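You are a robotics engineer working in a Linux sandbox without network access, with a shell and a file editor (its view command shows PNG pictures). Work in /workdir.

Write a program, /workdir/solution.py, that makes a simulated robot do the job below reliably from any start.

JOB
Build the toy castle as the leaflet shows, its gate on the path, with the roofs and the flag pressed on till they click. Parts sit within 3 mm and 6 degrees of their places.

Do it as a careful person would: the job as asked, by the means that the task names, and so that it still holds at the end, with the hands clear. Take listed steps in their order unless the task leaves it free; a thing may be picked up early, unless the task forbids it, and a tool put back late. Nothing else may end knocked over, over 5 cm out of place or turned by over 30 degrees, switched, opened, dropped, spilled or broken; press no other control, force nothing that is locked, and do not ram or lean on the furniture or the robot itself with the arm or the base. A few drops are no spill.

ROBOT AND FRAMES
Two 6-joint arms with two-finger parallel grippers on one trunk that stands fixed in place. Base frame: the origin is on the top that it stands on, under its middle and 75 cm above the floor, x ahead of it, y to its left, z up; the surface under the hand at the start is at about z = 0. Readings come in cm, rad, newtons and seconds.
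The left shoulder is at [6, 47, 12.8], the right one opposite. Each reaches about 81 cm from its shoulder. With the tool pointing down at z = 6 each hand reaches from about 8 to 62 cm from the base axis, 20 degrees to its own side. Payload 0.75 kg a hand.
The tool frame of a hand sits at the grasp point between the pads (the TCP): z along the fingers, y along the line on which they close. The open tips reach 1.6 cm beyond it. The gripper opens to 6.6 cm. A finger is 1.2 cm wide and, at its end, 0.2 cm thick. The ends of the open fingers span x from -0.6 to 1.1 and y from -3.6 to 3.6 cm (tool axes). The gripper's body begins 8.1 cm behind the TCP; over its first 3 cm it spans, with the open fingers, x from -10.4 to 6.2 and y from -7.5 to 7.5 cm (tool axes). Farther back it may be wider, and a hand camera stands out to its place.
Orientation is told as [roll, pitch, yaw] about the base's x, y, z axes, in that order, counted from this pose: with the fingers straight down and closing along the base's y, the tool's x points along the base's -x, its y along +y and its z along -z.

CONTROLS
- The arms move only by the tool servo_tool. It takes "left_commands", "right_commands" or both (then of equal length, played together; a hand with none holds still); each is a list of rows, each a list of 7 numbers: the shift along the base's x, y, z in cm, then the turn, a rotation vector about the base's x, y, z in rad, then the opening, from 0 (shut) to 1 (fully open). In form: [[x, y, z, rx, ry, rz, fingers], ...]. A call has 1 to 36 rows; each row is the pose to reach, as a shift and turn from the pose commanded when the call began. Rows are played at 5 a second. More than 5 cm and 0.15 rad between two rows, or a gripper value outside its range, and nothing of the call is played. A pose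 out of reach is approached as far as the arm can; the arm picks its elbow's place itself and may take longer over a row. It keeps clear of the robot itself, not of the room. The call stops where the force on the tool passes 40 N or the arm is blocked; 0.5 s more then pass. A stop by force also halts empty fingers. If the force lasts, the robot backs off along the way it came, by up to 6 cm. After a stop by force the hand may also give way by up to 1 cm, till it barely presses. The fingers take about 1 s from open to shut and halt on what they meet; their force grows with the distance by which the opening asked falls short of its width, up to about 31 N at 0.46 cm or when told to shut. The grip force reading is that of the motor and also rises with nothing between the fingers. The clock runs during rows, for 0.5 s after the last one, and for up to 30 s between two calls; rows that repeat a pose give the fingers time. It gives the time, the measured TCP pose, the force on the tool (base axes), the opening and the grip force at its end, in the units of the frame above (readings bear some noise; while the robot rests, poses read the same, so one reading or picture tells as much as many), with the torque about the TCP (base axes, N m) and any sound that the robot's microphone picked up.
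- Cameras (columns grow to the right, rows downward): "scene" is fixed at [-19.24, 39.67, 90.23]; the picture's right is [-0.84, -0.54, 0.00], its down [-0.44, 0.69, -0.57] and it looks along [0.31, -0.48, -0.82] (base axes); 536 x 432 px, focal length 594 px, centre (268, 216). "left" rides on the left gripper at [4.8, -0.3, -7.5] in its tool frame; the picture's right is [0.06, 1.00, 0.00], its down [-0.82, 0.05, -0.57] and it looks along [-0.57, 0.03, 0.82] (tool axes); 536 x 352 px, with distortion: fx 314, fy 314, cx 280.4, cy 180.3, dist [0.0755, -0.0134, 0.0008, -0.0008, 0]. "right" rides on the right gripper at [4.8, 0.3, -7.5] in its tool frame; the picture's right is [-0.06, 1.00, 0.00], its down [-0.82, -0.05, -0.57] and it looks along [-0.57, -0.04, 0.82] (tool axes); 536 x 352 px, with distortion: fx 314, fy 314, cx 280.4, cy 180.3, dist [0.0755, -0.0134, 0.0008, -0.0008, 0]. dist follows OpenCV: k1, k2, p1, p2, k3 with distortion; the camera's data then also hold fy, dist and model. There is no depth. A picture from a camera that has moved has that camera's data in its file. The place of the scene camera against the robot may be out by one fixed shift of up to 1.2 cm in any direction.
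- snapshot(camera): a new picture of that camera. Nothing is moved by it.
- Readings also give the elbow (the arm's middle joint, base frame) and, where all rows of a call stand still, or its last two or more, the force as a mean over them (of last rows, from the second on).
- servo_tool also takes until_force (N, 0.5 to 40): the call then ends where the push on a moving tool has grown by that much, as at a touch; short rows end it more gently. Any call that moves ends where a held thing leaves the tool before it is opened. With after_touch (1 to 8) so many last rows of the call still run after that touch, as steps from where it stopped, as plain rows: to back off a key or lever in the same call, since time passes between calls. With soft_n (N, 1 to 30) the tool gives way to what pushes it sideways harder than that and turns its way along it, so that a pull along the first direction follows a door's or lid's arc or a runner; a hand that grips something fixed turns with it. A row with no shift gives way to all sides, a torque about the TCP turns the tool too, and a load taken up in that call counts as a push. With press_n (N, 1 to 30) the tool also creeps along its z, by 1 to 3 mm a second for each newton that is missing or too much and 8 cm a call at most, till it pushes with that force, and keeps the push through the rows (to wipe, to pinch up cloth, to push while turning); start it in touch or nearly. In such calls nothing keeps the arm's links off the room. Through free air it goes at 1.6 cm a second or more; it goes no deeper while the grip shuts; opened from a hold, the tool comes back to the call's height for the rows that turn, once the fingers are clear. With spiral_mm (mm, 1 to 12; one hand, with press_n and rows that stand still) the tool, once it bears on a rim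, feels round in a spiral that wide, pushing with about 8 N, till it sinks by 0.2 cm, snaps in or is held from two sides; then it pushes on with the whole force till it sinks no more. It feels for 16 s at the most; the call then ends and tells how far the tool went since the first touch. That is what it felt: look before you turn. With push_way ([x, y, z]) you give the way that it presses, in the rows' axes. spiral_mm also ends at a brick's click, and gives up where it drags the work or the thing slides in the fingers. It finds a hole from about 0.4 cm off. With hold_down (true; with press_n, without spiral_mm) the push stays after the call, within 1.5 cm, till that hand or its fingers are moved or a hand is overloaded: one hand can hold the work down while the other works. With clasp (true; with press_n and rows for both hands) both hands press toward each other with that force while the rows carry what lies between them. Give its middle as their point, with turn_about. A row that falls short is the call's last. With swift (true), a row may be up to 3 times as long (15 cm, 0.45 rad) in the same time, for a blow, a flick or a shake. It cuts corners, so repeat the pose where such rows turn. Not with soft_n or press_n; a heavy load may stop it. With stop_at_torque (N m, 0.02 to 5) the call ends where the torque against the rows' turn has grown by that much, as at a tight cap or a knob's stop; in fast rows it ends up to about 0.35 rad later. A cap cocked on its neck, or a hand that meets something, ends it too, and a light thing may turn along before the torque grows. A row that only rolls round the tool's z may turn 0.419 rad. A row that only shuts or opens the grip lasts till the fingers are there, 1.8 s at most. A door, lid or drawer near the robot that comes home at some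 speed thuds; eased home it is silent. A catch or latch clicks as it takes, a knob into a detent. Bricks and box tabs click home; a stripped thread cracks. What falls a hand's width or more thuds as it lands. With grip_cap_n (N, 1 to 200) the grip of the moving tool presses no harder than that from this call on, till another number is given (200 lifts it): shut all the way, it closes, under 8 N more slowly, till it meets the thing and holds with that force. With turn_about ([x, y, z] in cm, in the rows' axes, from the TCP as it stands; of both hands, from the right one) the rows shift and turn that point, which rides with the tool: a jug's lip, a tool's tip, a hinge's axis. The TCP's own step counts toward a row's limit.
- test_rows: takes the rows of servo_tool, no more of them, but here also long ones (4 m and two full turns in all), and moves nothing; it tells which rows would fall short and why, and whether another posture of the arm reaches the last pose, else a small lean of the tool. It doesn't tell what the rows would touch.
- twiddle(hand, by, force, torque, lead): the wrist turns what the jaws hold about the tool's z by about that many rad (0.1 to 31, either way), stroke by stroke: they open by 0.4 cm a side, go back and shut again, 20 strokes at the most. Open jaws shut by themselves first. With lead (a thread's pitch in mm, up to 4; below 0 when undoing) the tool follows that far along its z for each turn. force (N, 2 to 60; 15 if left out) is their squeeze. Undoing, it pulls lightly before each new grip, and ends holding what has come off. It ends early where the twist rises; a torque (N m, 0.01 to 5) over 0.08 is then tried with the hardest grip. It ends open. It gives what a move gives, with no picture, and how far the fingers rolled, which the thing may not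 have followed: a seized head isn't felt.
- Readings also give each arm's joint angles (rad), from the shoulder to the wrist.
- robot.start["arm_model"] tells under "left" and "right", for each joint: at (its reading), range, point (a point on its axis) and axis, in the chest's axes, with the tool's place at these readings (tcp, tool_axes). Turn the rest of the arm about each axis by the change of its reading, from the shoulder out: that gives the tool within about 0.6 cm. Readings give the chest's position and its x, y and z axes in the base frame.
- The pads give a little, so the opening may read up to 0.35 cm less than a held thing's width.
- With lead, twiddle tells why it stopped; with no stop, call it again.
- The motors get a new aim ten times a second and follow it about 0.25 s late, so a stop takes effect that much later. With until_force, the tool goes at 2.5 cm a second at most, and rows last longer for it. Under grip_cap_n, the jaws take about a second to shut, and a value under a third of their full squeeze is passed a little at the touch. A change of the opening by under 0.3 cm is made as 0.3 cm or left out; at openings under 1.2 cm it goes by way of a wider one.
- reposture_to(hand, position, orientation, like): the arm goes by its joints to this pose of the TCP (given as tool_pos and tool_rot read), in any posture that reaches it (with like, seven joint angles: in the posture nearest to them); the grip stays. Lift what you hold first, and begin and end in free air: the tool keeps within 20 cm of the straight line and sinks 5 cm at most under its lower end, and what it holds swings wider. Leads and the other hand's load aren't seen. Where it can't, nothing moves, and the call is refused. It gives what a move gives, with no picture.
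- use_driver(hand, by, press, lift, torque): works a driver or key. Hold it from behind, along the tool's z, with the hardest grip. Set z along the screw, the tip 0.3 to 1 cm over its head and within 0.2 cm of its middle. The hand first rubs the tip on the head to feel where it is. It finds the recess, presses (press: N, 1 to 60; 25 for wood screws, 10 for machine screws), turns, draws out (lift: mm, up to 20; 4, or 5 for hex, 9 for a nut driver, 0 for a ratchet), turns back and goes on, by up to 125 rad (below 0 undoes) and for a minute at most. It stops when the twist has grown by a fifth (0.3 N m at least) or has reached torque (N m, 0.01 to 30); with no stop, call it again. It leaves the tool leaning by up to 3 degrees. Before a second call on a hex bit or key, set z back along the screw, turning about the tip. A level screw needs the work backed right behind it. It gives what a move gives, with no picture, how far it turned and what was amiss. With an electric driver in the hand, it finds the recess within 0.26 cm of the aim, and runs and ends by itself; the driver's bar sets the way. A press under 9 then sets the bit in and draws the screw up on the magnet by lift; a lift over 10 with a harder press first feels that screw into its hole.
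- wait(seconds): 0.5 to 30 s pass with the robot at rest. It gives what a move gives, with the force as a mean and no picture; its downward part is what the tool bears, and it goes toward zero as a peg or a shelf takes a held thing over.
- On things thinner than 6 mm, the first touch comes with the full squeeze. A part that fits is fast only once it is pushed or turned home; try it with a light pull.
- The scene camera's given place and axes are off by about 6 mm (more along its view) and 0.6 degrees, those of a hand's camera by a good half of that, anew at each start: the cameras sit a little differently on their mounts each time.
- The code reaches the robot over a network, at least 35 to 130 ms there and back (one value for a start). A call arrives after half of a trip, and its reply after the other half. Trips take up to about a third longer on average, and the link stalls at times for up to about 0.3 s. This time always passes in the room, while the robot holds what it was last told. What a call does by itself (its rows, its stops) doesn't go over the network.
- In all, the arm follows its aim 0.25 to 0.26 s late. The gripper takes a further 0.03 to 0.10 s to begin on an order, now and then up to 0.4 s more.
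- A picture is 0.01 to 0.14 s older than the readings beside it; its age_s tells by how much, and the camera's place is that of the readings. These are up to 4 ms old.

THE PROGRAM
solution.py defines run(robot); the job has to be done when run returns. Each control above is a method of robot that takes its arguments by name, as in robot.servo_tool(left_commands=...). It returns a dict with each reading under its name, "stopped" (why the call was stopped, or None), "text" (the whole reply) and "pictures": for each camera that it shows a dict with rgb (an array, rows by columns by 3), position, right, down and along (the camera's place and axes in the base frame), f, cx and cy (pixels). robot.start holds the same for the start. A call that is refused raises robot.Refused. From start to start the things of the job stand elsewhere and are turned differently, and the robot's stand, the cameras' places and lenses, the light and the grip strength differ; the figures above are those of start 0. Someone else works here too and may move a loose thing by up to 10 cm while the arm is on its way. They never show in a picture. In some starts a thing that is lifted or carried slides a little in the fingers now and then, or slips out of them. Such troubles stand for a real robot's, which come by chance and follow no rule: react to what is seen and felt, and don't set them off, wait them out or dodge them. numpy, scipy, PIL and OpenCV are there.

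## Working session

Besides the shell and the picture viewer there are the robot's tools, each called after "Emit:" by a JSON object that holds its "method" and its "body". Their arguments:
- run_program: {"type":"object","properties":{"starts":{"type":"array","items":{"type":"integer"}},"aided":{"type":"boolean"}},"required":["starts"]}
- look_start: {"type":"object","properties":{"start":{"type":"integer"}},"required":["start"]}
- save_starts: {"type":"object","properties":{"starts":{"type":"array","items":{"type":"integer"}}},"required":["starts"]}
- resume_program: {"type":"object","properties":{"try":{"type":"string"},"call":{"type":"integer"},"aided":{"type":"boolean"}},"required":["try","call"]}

Start 0 reads:
time: 0.0
left_tool_pos: [32.83, 13.35, 21.2]
left_tool_rot: [0.01, 0.007, -0.002]
left_wrist_force: [-0.2, -0.1, -0.2]
left_moment: [0.01, 0.01, -0.02]
left_width: 6.59
left_grasp_force: 0.0
left_joint angles: [0.897, 0.255, 0.0, 1.288, 0.0, 1.611, 0.895]
left_elbow: [14.29, 36.6, 40.3]
right_tool_pos: [37.84, -17.77, 21.2]
right_tool_rot: [-0.007, 0.01, 0.002]
right_wrist_force: [0.4, 0.5, 0.4]
right_moment: [-0.01, 0.01, -0.01]
right_width: 6.59
right_grasp_force: 0.0
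right_joint angles: [0.742, 0.262, 0.0, 1.279, 0.002, 1.616, 0.74]
right_elbow: [16.01, -37.9, 40.21]
chest position: [-0.02, -0.01, 12.79]
chest axes: [[1.0, 0.0, 0.0], [0.0, 1.0, 0.0], [0.0, 0.0, 1.0]]
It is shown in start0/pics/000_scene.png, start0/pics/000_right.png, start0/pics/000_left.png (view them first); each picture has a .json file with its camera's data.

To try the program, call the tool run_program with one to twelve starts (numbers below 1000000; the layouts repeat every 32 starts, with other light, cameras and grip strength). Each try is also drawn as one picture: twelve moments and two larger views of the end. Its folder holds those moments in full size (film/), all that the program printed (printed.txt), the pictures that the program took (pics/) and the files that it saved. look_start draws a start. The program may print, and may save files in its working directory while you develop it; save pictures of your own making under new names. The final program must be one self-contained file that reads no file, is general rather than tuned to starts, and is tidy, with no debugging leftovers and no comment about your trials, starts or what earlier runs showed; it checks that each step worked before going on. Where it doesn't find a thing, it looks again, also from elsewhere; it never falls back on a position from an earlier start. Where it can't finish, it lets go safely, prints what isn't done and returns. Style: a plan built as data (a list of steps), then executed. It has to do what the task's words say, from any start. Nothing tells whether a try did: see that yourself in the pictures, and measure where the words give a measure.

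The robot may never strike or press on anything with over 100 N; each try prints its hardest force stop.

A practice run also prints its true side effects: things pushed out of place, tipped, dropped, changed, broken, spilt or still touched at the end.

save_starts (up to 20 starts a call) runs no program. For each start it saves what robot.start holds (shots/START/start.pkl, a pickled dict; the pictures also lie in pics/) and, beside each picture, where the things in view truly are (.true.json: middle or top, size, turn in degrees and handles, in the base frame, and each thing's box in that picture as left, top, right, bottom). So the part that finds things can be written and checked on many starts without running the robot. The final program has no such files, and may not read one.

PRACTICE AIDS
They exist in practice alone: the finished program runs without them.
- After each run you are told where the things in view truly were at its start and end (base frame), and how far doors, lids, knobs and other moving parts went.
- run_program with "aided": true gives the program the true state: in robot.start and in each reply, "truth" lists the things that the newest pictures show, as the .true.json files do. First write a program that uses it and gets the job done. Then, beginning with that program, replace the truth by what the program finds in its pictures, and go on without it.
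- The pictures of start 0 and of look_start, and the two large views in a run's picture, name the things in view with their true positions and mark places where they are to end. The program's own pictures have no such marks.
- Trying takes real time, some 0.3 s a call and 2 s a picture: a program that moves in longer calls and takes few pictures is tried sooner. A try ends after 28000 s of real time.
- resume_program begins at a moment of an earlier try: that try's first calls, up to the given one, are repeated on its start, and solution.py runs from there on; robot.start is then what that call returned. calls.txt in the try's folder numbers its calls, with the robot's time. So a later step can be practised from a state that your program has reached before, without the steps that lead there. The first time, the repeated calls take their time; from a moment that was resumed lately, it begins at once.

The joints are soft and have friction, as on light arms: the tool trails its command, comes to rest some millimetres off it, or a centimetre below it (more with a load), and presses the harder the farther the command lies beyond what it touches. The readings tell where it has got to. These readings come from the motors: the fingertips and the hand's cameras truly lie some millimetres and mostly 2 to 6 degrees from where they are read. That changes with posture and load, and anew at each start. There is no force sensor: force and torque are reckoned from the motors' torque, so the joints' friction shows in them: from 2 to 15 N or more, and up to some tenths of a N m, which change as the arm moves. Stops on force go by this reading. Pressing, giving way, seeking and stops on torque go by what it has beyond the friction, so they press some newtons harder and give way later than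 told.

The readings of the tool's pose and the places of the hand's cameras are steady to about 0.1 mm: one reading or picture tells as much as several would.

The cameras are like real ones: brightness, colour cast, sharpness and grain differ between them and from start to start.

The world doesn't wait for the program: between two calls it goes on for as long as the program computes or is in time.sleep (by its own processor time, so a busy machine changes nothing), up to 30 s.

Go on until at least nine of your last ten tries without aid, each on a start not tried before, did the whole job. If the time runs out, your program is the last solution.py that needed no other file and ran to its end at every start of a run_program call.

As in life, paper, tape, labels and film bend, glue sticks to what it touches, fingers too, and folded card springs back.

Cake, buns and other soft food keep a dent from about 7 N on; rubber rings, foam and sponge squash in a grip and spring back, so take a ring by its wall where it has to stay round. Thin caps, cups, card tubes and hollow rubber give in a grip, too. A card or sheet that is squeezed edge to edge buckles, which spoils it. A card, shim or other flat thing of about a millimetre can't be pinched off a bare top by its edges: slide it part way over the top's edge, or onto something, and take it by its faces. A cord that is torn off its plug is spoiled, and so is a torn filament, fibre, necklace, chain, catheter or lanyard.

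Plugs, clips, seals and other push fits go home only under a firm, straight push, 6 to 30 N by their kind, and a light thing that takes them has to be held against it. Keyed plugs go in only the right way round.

```bash
cd /workdir; ls -laR . | head -50; cat start0/pics/*.json; nproc; free -g; python3 -c "import cv2, scipy, numpy; print(cv2.__version__, scipy.__version__, numpy.__version__)"; pip list 2>/dev/null
```

```text
.:
total 16
drwxr-xr-x  4 agent agent 4096 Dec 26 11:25 .
drwxr-xr-x 22 root  root  4096 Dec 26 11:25 ..
drwxr-xr-x  2 agent agent 4096 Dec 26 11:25 pics
drwxr-xr-x  3 agent agent 4096 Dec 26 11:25 start0

./pics:
total 8
drwxr-xr-x 2 agent agent 4096 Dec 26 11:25 .
drwxr-xr-x 4 agent agent 4096 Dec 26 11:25 ..

./start0:
total 12
drwxr-xr-x 3 agent agent 4096 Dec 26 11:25 .
drwxr-xr-x 4 agent agent 4096 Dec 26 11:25 ..
drwxr-xr-x 2 agent agent 4096 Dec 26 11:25 pics

./start0/pics:
total 828
drwxr-xr-x 2 agent agent   4096 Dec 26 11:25 .
drwxr-xr-x 3 agent agent   4096 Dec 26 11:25 ..
-rw-r--r-- 1 agent agent    272 Jan  1  1970 000_left.json
-rw-r--r-- 1 agent agent 241668 Jan  1  1970 000_left.png
-rw-r--r-- 1 agent agent    276 Jan  1  1970 000_right.json
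-rw-r--r-- 1 agent agent 211191 Jan  1  1970 000_right.png
-rw-r--r-- 1 agent agent    197 Jan  1  1970 000_scene.json
-rw-r--r-- 1 agent agent 366911 Jan  1  1970 000_scene.png
{"position": [28.12, 12.97, 28.66], "right": [-0.0605, 0.9981, 0.0086], "down": [0.82, 0.0448, 0.5706], "along": [0.5691, 0.0416, -0.8212], "f": 314.0, "cx": 280.4, "cy": 180.3, "fy": 314.0, "dist": [0.0755, -0.0134, 0.0008, -0.0008, 0], "model": "radial", "age_s": 0.104}{"position": [33.18, -17.51, 28.75], "right": [0.0572, 0.9983, -0.0097], "down": [0.8218, -0.0416, 0.5682], "along": [0.5668, -0.0405, -0.8229], "f": 314.0, "cx": 280.4, "cy": 180.3, "fy": 314.0, "dist": [0.0755, -0.0134, 0.0008, -0.0008, 0], "model": "radial", "age_s": 0.08}{"position": [-19.24, 39.67, 90.23], "right": [-0.8432, -0.5376, 0.0], "down": [-0.4401, 0.6902, -0.5744], "along": [0.3088, -0.4843, -0.8186], "f": 593.5, "cx": 268.0, "cy": 216.0, "age_s": 0.083}2
               total        used        free      shared  buff/cache   available
Mem:               3           0           3           0           0           3
Swap:              0           0           0
4.12.0 1.16.1 2.3.5
```

View /workdir/start0/pics/000_scene.png

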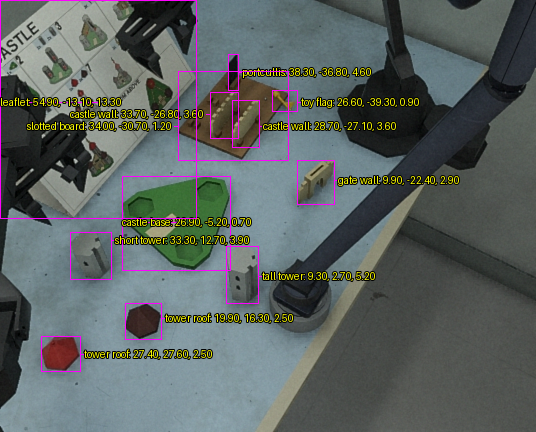

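View /workdir/start0/pics/000_right.png

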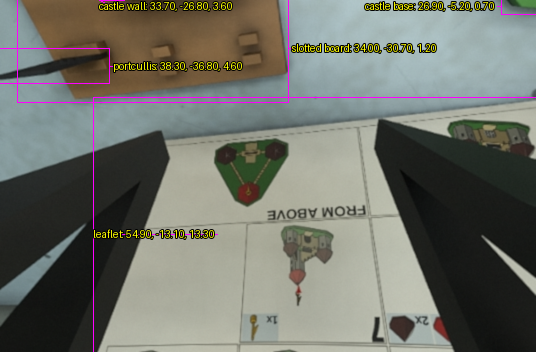

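View /workdir/start0/pics/000_left.png

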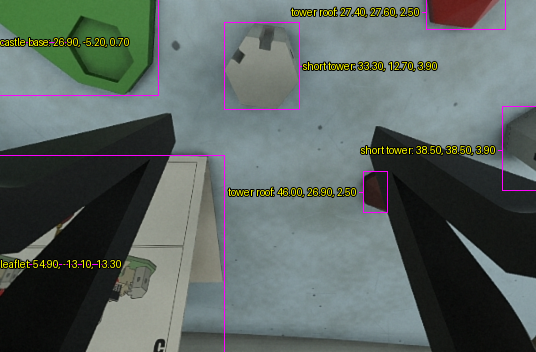

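Emit:
{"method": "save_starts", "body": {"starts": [0,1,2,3,4,5,6,7,8,9,10,11,12,13,14,15,16,17,18,19]}}

```text
shots/0: start.pkl, pics/000_scene.true.json, pics/000_right.true.json, pics/000_left.true.json
shots/1: start.pkl, pics/000_scene.true.json, pics/000_right.true.json, pics/000_left.true.json
shots/2: start.pkl, pics/000_scene.true.json, pics/000_right.true.json, pics/000_left.true.json
shots/3: start.pkl, pics/000_scene.true.json, pics/000_right.true.json, pics/000_left.true.json
shots/4: start.pkl, pics/000_scene.true.json, pics/000_right.true.json, pics/000_left.true.json
shots/5: start.pkl, pics/000_scene.true.json, pics/000_right.true.json, pics/000_left.true.json
shots/6: start.pkl, pics/000_scene.true.json, pics/000_right.true.json, pics/000_left.true.json
shots/7: start.pkl, pics/000_scene.true.json, pics/000_right.true.json, pics/000_left.true.json
shots/8: start.pkl, pics/000_scene.true.json, pics/000_right.true.json, pics/000_left.true.json
shots/9: start.pkl, pics/000_scene.true.json, pics/000_right.true.json, pics/000_left.true.json
shots/10: start.pkl, pics/000_scene.true.json, pics/000_right.true.json, pics/000_left.true.json
shots/11: start.pkl, pics/000_scene.true.json, pics/000_right.true.json, pics/000_left.true.json
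shots/12: start.pkl, pics/000_scene.true.json, pics/000_right.true.json, pics/000_left.true.json
shots/13: start.pkl, pics/000_scene.true.json, pics/000_right.true.json, pics/000_left.true.json
shots/14: start.pkl, pics/000_scene.true.json, pics/000_right.true.json, pics/000_left.true.json
shots/15: start.pkl, pics/000_scene.true.json, pics/000_right.true.json, pics/000_left.true.json
shots/16: start.pkl, pics/000_scene.true.json, pics/000_right.true.json, pics/000_left.true.json
shots/17: start.pkl, pics/000_scene.true.json, pics/000_right.true.json, pics/000_left.true.json
shots/18: start.pkl, pics/000_scene.true.json, pics/000_right.true.json, pics/000_left.true.json
shots/19: start.pkl, pics/000_scene.true.json, pics/000_right.true.json, pics/000_left.true.json
```

Emit:
{"method": "look_start", "body": {"start": 1}}

```text
time: 0.0
left_tool_pos: [31.82, 15.64, 25.49]
left_tool_rot: [0.011, 0.009, -0.002]
left_wrist_force: [-0.5, -0.1, -0.1]
left_moment: [-0.05, -0.03, 0.01]
left_width: 6.59
left_grasp_force: 0.1
left_joint angles: [0.881, 0.178, 0.0, 1.253, 0.0, 1.724, 0.88]
left_elbow: [13.11, 38.4, 41.31]
right_tool_pos: [33.45, -11.64, 21.16]
right_tool_rot: [-0.009, 0.007, 0.0]
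right_wrist_force: [-0.1, 1.2, 0.6]
right_moment: [-0.03, 0.04, -0.03]
right_width: 6.59
right_grasp_force: 0.1
right_joint angles: [0.911, 0.319, 0.0, 1.194, 0.002, 1.641, 0.909]
right_elbow: [15.21, -35.11, 39.4]
chest position: [-0.01, 0.0, 12.8]
chest axes: [[1.0, 0.0, 0.0], [0.0, 1.0, 0.0], [0.0, 0.0, 1.0]]
pictures: runs/002_start1/pics/000_scene.png, runs/002_start1/pics/000_right.png, runs/002_start1/pics/000_left.png
```

```bash
cd /workdir; ls shots/0/pics runs/002_start1/pics; cat shots/0/pics/*.true.json; python3 -c "
import pickle
d=pickle.load(open('shots/0/start.pkl','rb'))
for k,v in d.items():
    if k=='pictures':
        for c,p in v.items(): print(c,{a:(b.shape if hasattr(b,'shape') and b.ndim>1 else b) for a,b in p.items()})
    else: print(k,v)
"
```

```text
runs/002_start1/pics:
000_left.json
000_left.png
000_right.json
000_right.png
000_scene.json
000_scene.png

shots/0/pics:
000_left.json
000_left.png
000_left.true.json
000_right.json
000_right.png
000_right.true.json
000_scene.json
000_scene.png
000_scene.true.json
{"time_s": 0.0, "things": [{"name": "castle base", "centre": [26.9, -5.2, 0.7], "size": [19.4, 18.7, 1.3], "yaw": 169.0, "tilt": 0, "foot_top_z": [0.0, 1.3], "box": [-9, -9, 158, 95]}, {"name": "short tower", "centre": [33.3, 12.7, 3.9], "size": [5.1, 4.4, 7.8], "yaw": -153.0, "tilt": 0, "foot_top_z": [0.0, 7.8], "box": [224, 22, 299, 109]}, {"name": "short tower", "centre": [38.5, 38.5, 3.9], "size": [5.1, 4.4, 7.8], "yaw": 137.0, "tilt": 0, "foot_top_z": [0.0, 7.8], "box": [502, 106, 565, 190]}, {"name": "tall tower", "centre": [9.3, 2.7, 5.2], "size": [5.1, 4.4, 10.4], "yaw": -165.0, "tilt": 0, "foot_top_z": [0.0, 10.4]}, {"name": "castle wall", "centre": [28.7, -27.1, 3.6], "size": [9.6, 0.6, 5.3], "yaw": -86.0, "tilt": 0, "foot_top_z":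 [0.9, 6.2]}, {"name": "castle wall", "centre": [33.7, -26.8, 3.6], "size": [9.6, 0.6, 5.3], "yaw": -86.0, "tilt": 0, "foot_top_z": [0.9, 6.2]}, {"name": "gate wall", "centre": [9.9, -22.4, 2.9], "size": [9.6, 1.6, 5.8], "yaw": 79.0, "tilt": 0, "foot_top_z": [0.0, 5.8]}, {"name": "portcullis", "centre": [38.3, -36.8, 4.6], "size": [3.4, 0.3, 7.4], "yaw": -86.0, "tilt": 2, "foot_top_z": [0.9, 8.3]}, {"name": "tower roof", "centre": [46.0, 26.9, 2.5], "size": [6.0, 5.2, 4.9], "yaw": 130.0, "tilt": 0, "foot_top_z": [0.0, 4.9], "box": [363, 171, 387, 212]}, {"name": "tower roof", "centre": [19.9, 16.3, 2.5], "size": [6.0, 5.2, 4.9], "yaw": 117.0, "tilt": 0, "foot_top_z": [0.0, 4.9]}, {"name": "tower roof", "centre": [27.4, 27.6, 2.5], "size": [6.0, 5.2, 4.9], "yaw": -93.0, "tilt": 0, "foot_top_z": [0.0, 4.9], "box": [426, -6, 505, 29]}, {"name": "toy flag", "centre": [26.6, -39.3, 0.9], "size": [3.6, 1.3, 5.4], "yaw": -105.0, "tilt": 104, "foot_top_z": [-0.8, 2.6]}, {"name": "leaflet", "centre": [54.9, -13.1, 13.3], "size": [42.0, 19.3, 26.5], "yaw": -86.0, "tilt": 0, "foot_top_z": [0.0, 26.5], "box": [-9, 155, 224, 370]}, {"name": "slotted board", "centre": [34.0, -30.7, 1.2], "size": [20.2, 15.0, 2.3], "yaw": -86.0, "tilt": 0, "foot_top_z": [0.0, 2.3]}]}{"time_s": 0.0, "things": [{"name": "castle base", "centre": [26.9, -5.2, 0.7], "size": [19.4, 18.7, 1.3], "yaw": 169.0, "tilt": 0, "foot_top_z": [0.0, 1.3], "box": [501, -8, 568, 14]}, {"name": "short tower", "centre": [33.3, 12.7, 3.9], "size": [5.1, 4.4, 7.8], "yaw": -153.0, "tilt": 0, "foot_top_z": [0.0, 7.8]}, {"name": "short tower", "centre": [38.5, 38.5, 3.9], "size": [5.1, 4.4, 7.8], "yaw": 137.0, "tilt": 0, "foot_top_z": [0.0, 7.8]}, {"name": "tall tower", "centre": [9.3, 2.7, 5.2], "size": [5.1, 4.4, 10.4], "yaw":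 -165.0, "tilt": 0, "foot_top_z": [0.0, 10.4]}, {"name": "castle wall", "centre": [28.7, -27.1, 3.6], "size": [9.6, 0.6, 5.3], "yaw": -86.0, "tilt": 0, "foot_top_z": [0.9, 6.2]}, {"name": "castle wall", "centre": [33.7, -26.8, 3.6], "size": [9.6, 0.6, 5.3], "yaw": -86.0, "tilt": 0, "foot_top_z": [0.9, 6.2], "box": [99, -5, 124, 0]}, {"name": "gate wall", "centre": [9.9, -22.4, 2.9], "size": [9.6, 1.6, 5.8], "yaw": 79.0, "tilt": 0, "foot_top_z": [0.0, 5.8]}, {"name": "portcullis", "centre": [38.3, -36.8, 4.6], "size": [3.4, 0.3, 7.4], "yaw": -86.0, "tilt": 2, "foot_top_z": [0.9, 8.3], "box": [-3, 48, 109, 83]}, {"name": "tower roof", "centre": [46.0, 26.9, 2.5], "size": [6.0, 5.2, 4.9], "yaw": 130.0, "tilt": 0, "foot_top_z": [0.0, 4.9]}, {"name": "tower roof", "centre": [19.9, 16.3, 2.5], "size": [6.0, 5.2, 4.9], "yaw": 117.0, "tilt": 0, "foot_top_z": [0.0, 4.9]}, {"name": "tower roof", "centre": [27.4, 27.6, 2.5], "size": [6.0, 5.2, 4.9], "yaw": -93.0, "tilt": 0, "foot_top_z": [0.0, 4.9]}, {"name": "toy flag", "centre": [26.6, -39.3, 0.9], "size": [3.6, 1.3, 5.4], "yaw": -105.0, "tilt": 104, "foot_top_z": [-0.8, 2.6]}, {"name": "leaflet", "centre": [54.9, -13.1, 13.3], "size": [42.0, 19.3, 26.5], "yaw": -86.0, "tilt": 0, "foot_top_z": [0.0, 26.5], "box": [93, 97, 569, 370]}, {"name": "slotted board", "centre": [34.0, -30.7, 1.2], "size": [20.2, 15.0, 2.3], "yaw": -86.0, "tilt": 0, "foot_top_z": [0.0, 2.3], "box": [17, -8, 288, 102]}]}{"time_s": 0.0, "things": [{"name": "castle base", "centre": [26.9, -5.2, 0.7], "size": [19.4, 18.7, 1.3], "yaw": 169.0, "tilt": 0, "foot_top_z": [0.0, 1.3], "box": [122, 176, 230, 270]}, {"name": "short tower", "centre": [33.3, 12.7, 3.9], "size": [5.1, 4.4, 7.8], "yaw": -153.0, "tilt": 0, "foot_top_z": [0.0, 7.8], "box": [70, 232, 111, 279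]}, {"name": "short tower", "centre": [38.5, 38.5, 3.9], "size": [5.1, 4.4, 7.8], "yaw": 137.0, "tilt": 0, "foot_top_z": [0.0, 7.8]}, {"name": "tall tower", "centre": [9.3, 2.7, 5.2], "size": [5.1, 4.4, 10.4], "yaw": -165.0, "tilt": 0, "foot_top_z": [0.0, 10.4], "box": [226, 246, 258, 303]}, {"name": "castle wall", "centre": [28.7, -27.1, 3.6], "size": [9.6, 0.6, 5.3], "yaw": -86.0, "tilt": 0, "foot_top_z": [0.9, 6.2], "box": [232, 100, 259, 147]}, {"name": "castle wall", "centre": [33.7, -26.8, 3.6], "size": [9.6, 0.6, 5.3], "yaw": -86.0, "tilt": 0, "foot_top_z": [0.9, 6.2], "box": [210, 92, 238, 138]}, {"name": "gate wall", "centre": [9.9, -22.4, 2.9], "size": [9.6, 1.6, 5.8], "yaw": 79.0, "tilt": 0, "foot_top_z": [0.0, 5.8], "box": [297, 160, 334, 204]}, {"name": "portcullis", "centre": [38.3, -36.8, 4.6], "size": [3.4, 0.3, 7.4], "yaw": -86.0, "tilt": 2, "foot_top_z": [0.9, 8.3], "box": [228, 54, 238, 90]}, {"name": "tower roof", "centre": [46.0, 26.9, 2.5], "size": [6.0, 5.2, 4.9], "yaw": 130.0, "tilt": 0, "foot_top_z": [0.0, 4.9]}, {"name": "tower roof", "centre": [19.9, 16.3, 2.5], "size": [6.0, 5.2, 4.9], "yaw": 117.0, "tilt": 0, "foot_top_z": [0.0, 4.9], "box": [125, 303, 161, 339]}, {"name": "tower roof", "centre": [27.4, 27.6, 2.5], "size": [6.0, 5.2, 4.9], "yaw": -93.0, "tilt": 0, "foot_top_z": [0.0, 4.9], "box": [41, 336, 80, 371]}, {"name": "toy flag", "centre": [26.6, -39.3, 0.9], "size": [3.6, 1.3, 5.4], "yaw": -105.0, "tilt": 104, "foot_top_z": [-0.8, 2.6], "box": [272, 90, 297, 111]}, {"name": "leaflet", "centre": [54.9, -13.1, 13.3], "size": [42.0, 19.3, 26.5], "yaw": -86.0, "tilt": 0, "foot_top_z": [0.0, 26.5], "box": [0, 0, 196, 218]}, {"name": "slotted board", "centre": [34.0, -30.7, 1.2], "size": [20.2, 15.0, 2.3], "yaw": -86.0, "tilt": 0, "foot_top_z":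 [0.0, 2.3], "box": [178, 71, 288, 160]}]}stopped None
text time: 0.0
left_tool_pos: [32.83, 13.35, 21.2]
left_tool_rot: [0.01, 0.007, -0.002]
left_wrist_force: [-0.2, -0.1, -0.2]
left_moment: [0.01, 0.01, -0.02]
left_width: 6.59
left_grasp_force: 0.0
left_joint angles: [0.897, 0.255, 0.0, 1.288, 0.0, 1.611, 0.895]
left_elbow: [14.29, 36.6, 40.3]
right_tool_pos: [37.84, -17.77, 21.2]
right_tool_rot: [-0.007, 0.01, 0.002]
right_wrist_force: [0.4, 0.5, 0.4]
right_moment: [-0.01, 0.01, -0.01]
right_width: 6.59
right_grasp_force: 0.0
right_joint angles: [0.742, 0.262, 0.0, 1.279, 0.002, 1.616, 0.74]
right_elbow: [16.01, -37.9, 40.21]
chest position: [-0.02, -0.01, 12.79]
chest axes: [[1.0, 0.0, 0.0], [0.0, 1.0, 0.0], [0.0, 0.0, 1.0]]
time 0.0
left_tool_pos [32.83, 13.35, 21.2]
left_tool_rot [0.01, 0.007, -0.002]
left_wrist_force [-0.2, -0.1, -0.2]
left_moment [0.01, 0.01, -0.02]
left_width 6.59
left_grasp_force 0.0
left_joint angles [0.897, 0.255, 0.0, 1.288, 0.0, 1.611, 0.895]
left_elbow [14.29, 36.6, 40.3]
right_tool_pos [37.84, -17.77, 21.2]
right_tool_rot [-0.007, 0.01, 0.002]
right_wrist_force [0.4, 0.5, 0.4]
right_moment [-0.01, 0.01, -0.01]
right_width 6.59
right_grasp_force 0.0
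right_joint angles [0.742, 0.262, 0.0, 1.279, 0.002, 1.616, 0.74]
right_elbow [16.01, -37.9, 40.21]
chest position [-0.02, -0.01, 12.79]
chest axes [[1.0, 0.0, 0.0], [0.0, 1.0, 0.0], [0.0, 0.0, 1.0]]
scene {'position': array([-19.24,  39.67,  90.23]), 'right': array([-0.8432, -0.5376,  0.    ]), 'down': array([-0.4401,  0.6902, -0.5744]), 'along': array([ 0.3088, -0.4843, -0.8186]), 'f': 593.5, 'cx': 268.0, 'cy': 216.0, 'age_s': 0.083, 'rgb': (432, 536, 3)}
right {'position': array([ 33.18, -17.51,  28.75]), 'right': array([ 0.0572,  0.9983, -0.0097]), 'down': array([ 0.8218, -0.0416,  0.5682]), 'along': array([ 0.5668, -0.0405, -0.8229]), 'f': 314.0, 'cx': 280.4, 'cy': 180.3, 'fy': 314.0, 'dist': array([ 0.0755, -0.0134,  0.0008, -0.0008,  0.    ]), 'model': 'radial', 'age_s': 0.08, 'rgb': (352, 536, 3)}
left {'position': array([28.12, 12.97, 28.66]), 'right': array([-0.0605,  0.9981,  0.0086]), 'down': array([0.82  , 0.0448, 0.5706]), 'along': array([ 0.5691,  0.0416, -0.8212]), 'f': 314.0, 'cx': 280.4, 'cy': 180.3, 'fy': 314.0, 'dist': array([ 0.0755, -0.0134,  0.0008, -0.0008,  0.    ]), 'model': 'radial', 'age_s': 0.104, 'rgb': (352, 536, 3)}
arm_model {'left': {'at': [0.8978, 0.25447, 0.0, 1.28858, 0.00052, 1.61146, 0.89605], 'range': [[-3.05433, 3.05433], [-1.81514, 1.22173], [0.0, 0.0], [0.03491, 3.10669], [-3.05433, 3.05433], [-1.8326, 2.19911], [-3.05433, 3.05433]], 'point': [[6.0, 47.0, -4.8], [6.0, 47.0, 0.0], [6.0, 47.0, 0.0], [14.3, 36.59, 27.54], [26.76, 20.96, 28.09], [32.99, 13.14, 28.37], [32.9, 13.24, 17.9]], 'axis': [[0.0, 0.0, -1.0], [0.782, 0.6233, 0.0], [0.0, 0.0, 0.0], [0.782, 0.6233, 0.0], [-0.6231, 0.7817, -0.0278], [0.782, 0.6233, -0.0005], [0.0084, -0.0097, 0.9999]], 'slides': [False, False, False, False, False, False, False], 'tcp': [32.83, 13.33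, 8.4], 'tool_axes': [[-1.0, 0.001, 0.0077], [0.0011, 1.0, 0.0097], [-0.0077, 0.0097, -0.9999]]}, 'right': {'at': [0.74159, 0.2611, 0.0, 1.27845, 0.00227, 1.61548, 0.73985], 'range': [[-3.05433, 3.05433], [-1.81514, 1.22173], [0.0, 0.0], [0.03491, 3.10669], [-3.05433, 3.05433], [-1.8326, 2.19911], [-3.05433, 3.05433]], 'point': [[6.0, -47.0, -4.8], [6.0, -47.0, 0.0], [6.0, -47.0, 0.0], [15.96, -37.88, 27.45], [30.7, -24.38, 28.07], [38.07, -17.63, 28.38], [37.95, -17.71, 17.91]], 'axis': [[0.0, 0.0, 1.0], [-0.6754, 0.7374, 0.0], [0.0, 0.0, 0.0], [-0.6754, 0.7374, 0.0], [0.7371, 0.6751, 0.0311], [-0.6755, 0.7374, 0.0022], [-0.0115, -0.0075, -0.9999]], 'slides': [False, False, False, False, False, False, False], 'tcp': [37.85, -17.78, 8.41], 'tool_axes': [[-0.9999, -0.0009, 0.0107], [-0.001, 1.0, -0.0075], [-0.0107, -0.0075, -0.9999]]}}
```

View /workdir/runs/002_start1/pics/000_scene.png

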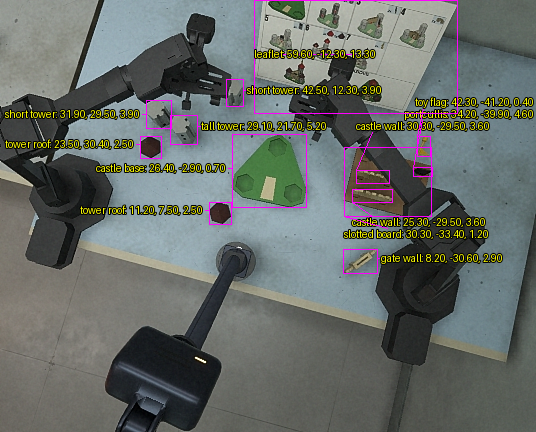

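Emit:
{"method": "save_starts", "body": {"starts": [20,21,22,23,24,25,26,27,28,29,30,31,32,33,34,35,36,37,38,39]}}

```text
shots/20: start.pkl, pics/000_scene.true.json, pics/000_right.true.json, pics/000_left.true.json
shots/21: start.pkl, pics/000_scene.true.json, pics/000_right.true.json, pics/000_left.true.json
shots/22: start.pkl, pics/000_scene.true.json, pics/000_right.true.json, pics/000_left.true.json
shots/23: start.pkl, pics/000_scene.true.json, pics/000_right.true.json, pics/000_left.true.json
shots/24: start.pkl, pics/000_scene.true.json, pics/000_right.true.json, pics/000_left.true.json
shots/25: start.pkl, pics/000_scene.true.json, pics/000_right.true.json, pics/000_left.true.json
shots/26: start.pkl, pics/000_scene.true.json, pics/000_right.true.json, pics/000_left.true.json
shots/27: start.pkl, pics/000_scene.true.json, pics/000_right.true.json, pics/000_left.true.json
shots/28: start.pkl, pics/000_scene.true.json, pics/000_right.true.json, pics/000_left.true.json
shots/29: start.pkl, pics/000_scene.true.json, pics/000_right.true.json, pics/000_left.true.json
shots/30: start.pkl, pics/000_scene.true.json, pics/000_right.true.json, pics/000_left.true.json
shots/31: start.pkl, pics/000_scene.true.json, pics/000_right.true.json, pics/000_left.true.json
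shots/32: start.pkl, pics/000_scene.true.json, pics/000_right.true.json, pics/000_left.true.json
shots/33: start.pkl, pics/000_scene.true.json, pics/000_right.true.json, pics/000_left.true.json
shots/34: start.pkl, pics/000_scene.true.json, pics/000_right.true.json, pics/000_left.true.json
shots/35: start.pkl, pics/000_scene.true.json, pics/000_right.true.json, pics/000_left.true.json
shots/36: start.pkl, pics/000_scene.true.json, pics/000_right.true.json, pics/000_left.true.json
shots/37: start.pkl, pics/000_scene.true.json, pics/000_right.true.json, pics/000_left.true.json
shots/38: start.pkl, pics/000_scene.true.json, pics/000_right.true.json, pics/000_left.true.json
shots/39: start.pkl, pics/000_scene.true.json, pics/000_right.true.json, pics/000_left.true.json
```

```bash
cd /workdir; mkdir -p dev view; cat > dev/mont.py <<'E'
import pickle,cv2,numpy as np,json
for g in range(3):
    ims=[]
    for s in range(g*12,g*12+12):
        d=pickle.load(open(f'shots/{s}/start.pkl','rb'))
        im=d['pictures']['scene']['rgb'][:,:,::-1].copy()
        im=cv2.resize(im,(536,432)) if im.shape[:2]!=(432,536) else im
        cv2.putText(im,str(s),(5,25),0,0.9,(0,255,255),2)
        ims.append(im)
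        p=d['pictures']['scene']
        print(s,p['rgb'].shape,p['position'],p['along'],p['f'],p.get('dist'),d['pictures']['left']['rgb'].shape,d['pictures']['left']['f'],d['pictures']['left'].get('dist'))
    cv2.imwrite(f'view/m{g}.png',np.vstack([np.hstack(ims[i*4:i*4+4]) for i in range(3)]))
E
python3 dev/mont.py
```

```text
0 (432, 536, 3) [-19.24  39.67  90.23] [ 0.3088 -0.4843 -0.8186] 593.5 None (352, 536, 3) 314.0 [ 0.0755 -0.0134  0.0008 -0.0008  0.    ]
1 (432, 536, 3) [  2.32  -7.93 113.71] [ 0.0945  0.0254 -0.9952] 431.8 None (352, 536, 3) 314.0 [ 0.0755 -0.0134  0.0008 -0.0008  0.    ]
2 (432, 536, 3) [-66.07 111.92  96.12] [ 0.5525 -0.6713 -0.494 ] 593.5 None (352, 536, 3) 314.0 [ 0.0755 -0.0134  0.0008 -0.0008  0.    ]
3 (432, 536, 3) [-69.49  68.99  91.78] [ 0.665  -0.4821 -0.5703] 593.5 None (352, 536, 3) 314.0 [ 0.0755 -0.0134  0.0008 -0.0008  0.    ]
4 (432, 536, 3) [-27.77  45.41  79.29] [ 0.4778 -0.4827 -0.734 ] 533.3 None (352, 536, 3) 314.0 [ 0.0755 -0.0134  0.0008 -0.0008  0.    ]
5 (432, 536, 3) [-73.87  91.98 122.62] [ 0.5743 -0.5315 -0.6226] 593.5 None (352, 536, 3) 314.0 [ 0.0755 -0.0134  0.0008 -0.0008  0.    ]
6 (432, 536, 3) [-23.52  57.75  68.11] [ 0.4539 -0.654  -0.6051] 468.1 None (352, 536, 3) 314.0 [ 0.0755 -0.0134  0.0008 -0.0008  0.    ]
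7 (432, 536, 3) [-12.73  51.84  88.91] [ 0.3404 -0.4938 -0.8002] 375.7 None (352, 536, 3) 314.0 [ 0.0755 -0.0134  0.0008 -0.0008  0.    ]
8 (432, 536, 3) [-59.66  80.25  83.12] [ 0.6646 -0.5237 -0.5329] 593.5 None (352, 536, 3) 314.0 [ 0.0755 -0.0134  0.0008 -0.0008  0.    ]
9 (432, 536, 3) [-45.3  105.5  132.56] [ 0.3845 -0.6164 -0.6871] 593.5 None (352, 536, 3) 314.0 [ 0.0755 -0.0134  0.0008 -0.0008  0.    ]
10 (432, 536, 3) [-19.98 -28.47 141.7 ] [ 0.2875  0.1904 -0.9387] 546.3 None (352, 536, 3) 314.0 [ 0.0755 -0.0134  0.0008 -0.0008  0.    ]
11 (432, 536, 3) [ -6.8  -48.57  81.5 ] [ 0.3753  0.561  -0.7379] 445.6 None (352, 536, 3) 314.0 [ 0.0755 -0.0134  0.0008 -0.0008  0.    ]
12 (432, 536, 3) [ -8.2    1.43 107.61] [ 0.3254 -0.0331 -0.945 ] 487.9 None (352, 536, 3) 314.0 [ 0.0755 -0.0134  0.0008 -0.0008  0.    ]
13 (432, 536, 3) [-37.58  89.31 150.72] [ 0.4078 -0.466  -0.7852] 593.5 None (352, 536, 3) 314.0 [ 0.0755 -0.0134  0.0008 -0.0008  0.    ]
14 (432, 536, 3) [ -4.6  -52.53  82.52] [ 0.3233  0.6039 -0.7285] 448.7 None (352, 536, 3) 314.0 [ 0.0755 -0.0134  0.0008 -0.0008  0.    ]
15 (432, 536, 3) [-16.67 -39.93  97.83] [ 0.3635  0.3859 -0.8479] 426.5 None (352, 536, 3) 314.0 [ 0.0755 -0.0134  0.0008 -0.0008  0.    ]
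16 (432, 536, 3) [-15.81 -47.61  96.11] [ 0.3902  0.4894 -0.7799] 551.6 None (352, 536, 3) 314.0 [ 0.0755 -0.0134  0.0008 -0.0008  0.    ]
17 (432, 536, 3) [-35.37  73.6   38.29] [ 0.5381 -0.8071 -0.2431] 593.5 None (352, 536, 3) 314.0 [ 0.0755 -0.0134  0.0008 -0.0008  0.    ]
18 (432, 536, 3) [-33.99  53.08  79.79] [ 0.5517 -0.5121 -0.6584] 379.3 None (352, 536, 3) 314.0 [ 0.0755 -0.0134  0.0008 -0.0008  0.    ]
19 (432, 536, 3) [ -9.18 -60.33  70.07] [ 0.3949  0.5999 -0.6958] 505.3 None (352, 536, 3) 314.0 [ 0.0755 -0.0134  0.0008 -0.0008  0.    ]
20 (432, 536, 3) [-5.82 69.9  78.85] [ 0.3436 -0.6112 -0.713 ] 471.0 None (352, 536, 3) 314.0 [ 0.0755 -0.0134  0.0008 -0.0008  0.    ]
21 (432, 536, 3) [-12.91  53.81  86.05] [ 0.4061 -0.4593 -0.79  ] 379.4 None (352, 536, 3) 314.0 [ 0.0755 -0.0134  0.0008 -0.0008  0.    ]
22 (432, 536, 3) [-23.     3.71 135.57] [ 0.2566 -0.06   -0.9647] 593.5 None (352, 536, 3) 314.0 [ 0.0755 -0.0134  0.0008 -0.0008  0.    ]
23 (432, 536, 3) [-8.57  0.88 63.53] [ 0.4877  0.0582 -0.8711] 212.7 None (352, 536, 3) 314.0 [ 0.0755 -0.0134  0.0008 -0.0008  0.    ]
24 (432, 536, 3) [-31.26 -47.63  86.59] [ 0.4975  0.5112 -0.7008] 553.4 None (352, 536, 3) 314.0 [ 0.0755 -0.0134  0.0008 -0.0008  0.    ]
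25 (432, 536, 3) [  2.36   6.41 103.54] [ 0.2539 -0.0522 -0.9658] 541.0 None (352, 536, 3) 314.0 [ 0.0755 -0.0134  0.0008 -0.0008  0.    ]
26 (432, 536, 3) [-22.36  36.47  85.33] [ 0.4264 -0.4311 -0.7952] 486.1 None (352, 536, 3) 314.0 [ 0.0755 -0.0134  0.0008 -0.0008  0.    ]
27 (432, 536, 3) [-81.82 141.87 150.5 ] [ 0.4939 -0.6298 -0.5995] 593.5 None (352, 536, 3) 314.0 [ 0.0755 -0.0134  0.0008 -0.0008  0.    ]
28 (432, 536, 3) [-32.56  78.2   50.06] [ 0.5964 -0.6737 -0.4364] 573.5 None (352, 536, 3) 314.0 [ 0.0755 -0.0134  0.0008 -0.0008  0.    ]
29 (432, 536, 3) [-22.21  59.29  73.65] [ 0.4888 -0.5635 -0.666 ] 514.2 None (352, 536, 3) 314.0 [ 0.0755 -0.0134  0.0008 -0.0008  0.    ]
30 (432, 536, 3) [-26.14  -1.92 135.59] [ 0.331   0.0213 -0.9434] 593.5 None (352, 536, 3) 314.0 [ 0.0755 -0.0134  0.0008 -0.0008  0.    ]
31 (432, 536, 3) [-28.94  43.69  82.93] [ 0.5197 -0.4128 -0.748 ] 566.6 None (352, 536, 3) 314.0 [ 0.0755 -0.0134  0.0008 -0.0008  0.    ]
32 (432, 536, 3) [-57.41  68.08 148.59] [ 0.4636 -0.42   -0.7802] 593.5 None (352, 536, 3) 314.0 [ 0.0755 -0.0134  0.0008 -0.0008  0.    ]
33 (432, 536, 3) [-71.29 164.92 136.25] [ 0.4026 -0.74   -0.5389] 593.5 None (352, 536, 3) 314.0 [ 0.0755 -0.0134  0.0008 -0.0008  0.    ]
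34 (432, 536, 3) [-10.66 -45.79  86.75] [ 0.4345  0.4703 -0.7681] 438.4 None (352, 536, 3) 314.0 [ 0.0755 -0.0134  0.0008 -0.0008  0.    ]
35 (432, 536, 3) [-68.05  64.59  97.45] [ 0.6564 -0.4435 -0.6102] 593.5 None (352, 536, 3) 314.0 [ 0.0755 -0.0134  0.0008 -0.0008  0.    ]
```

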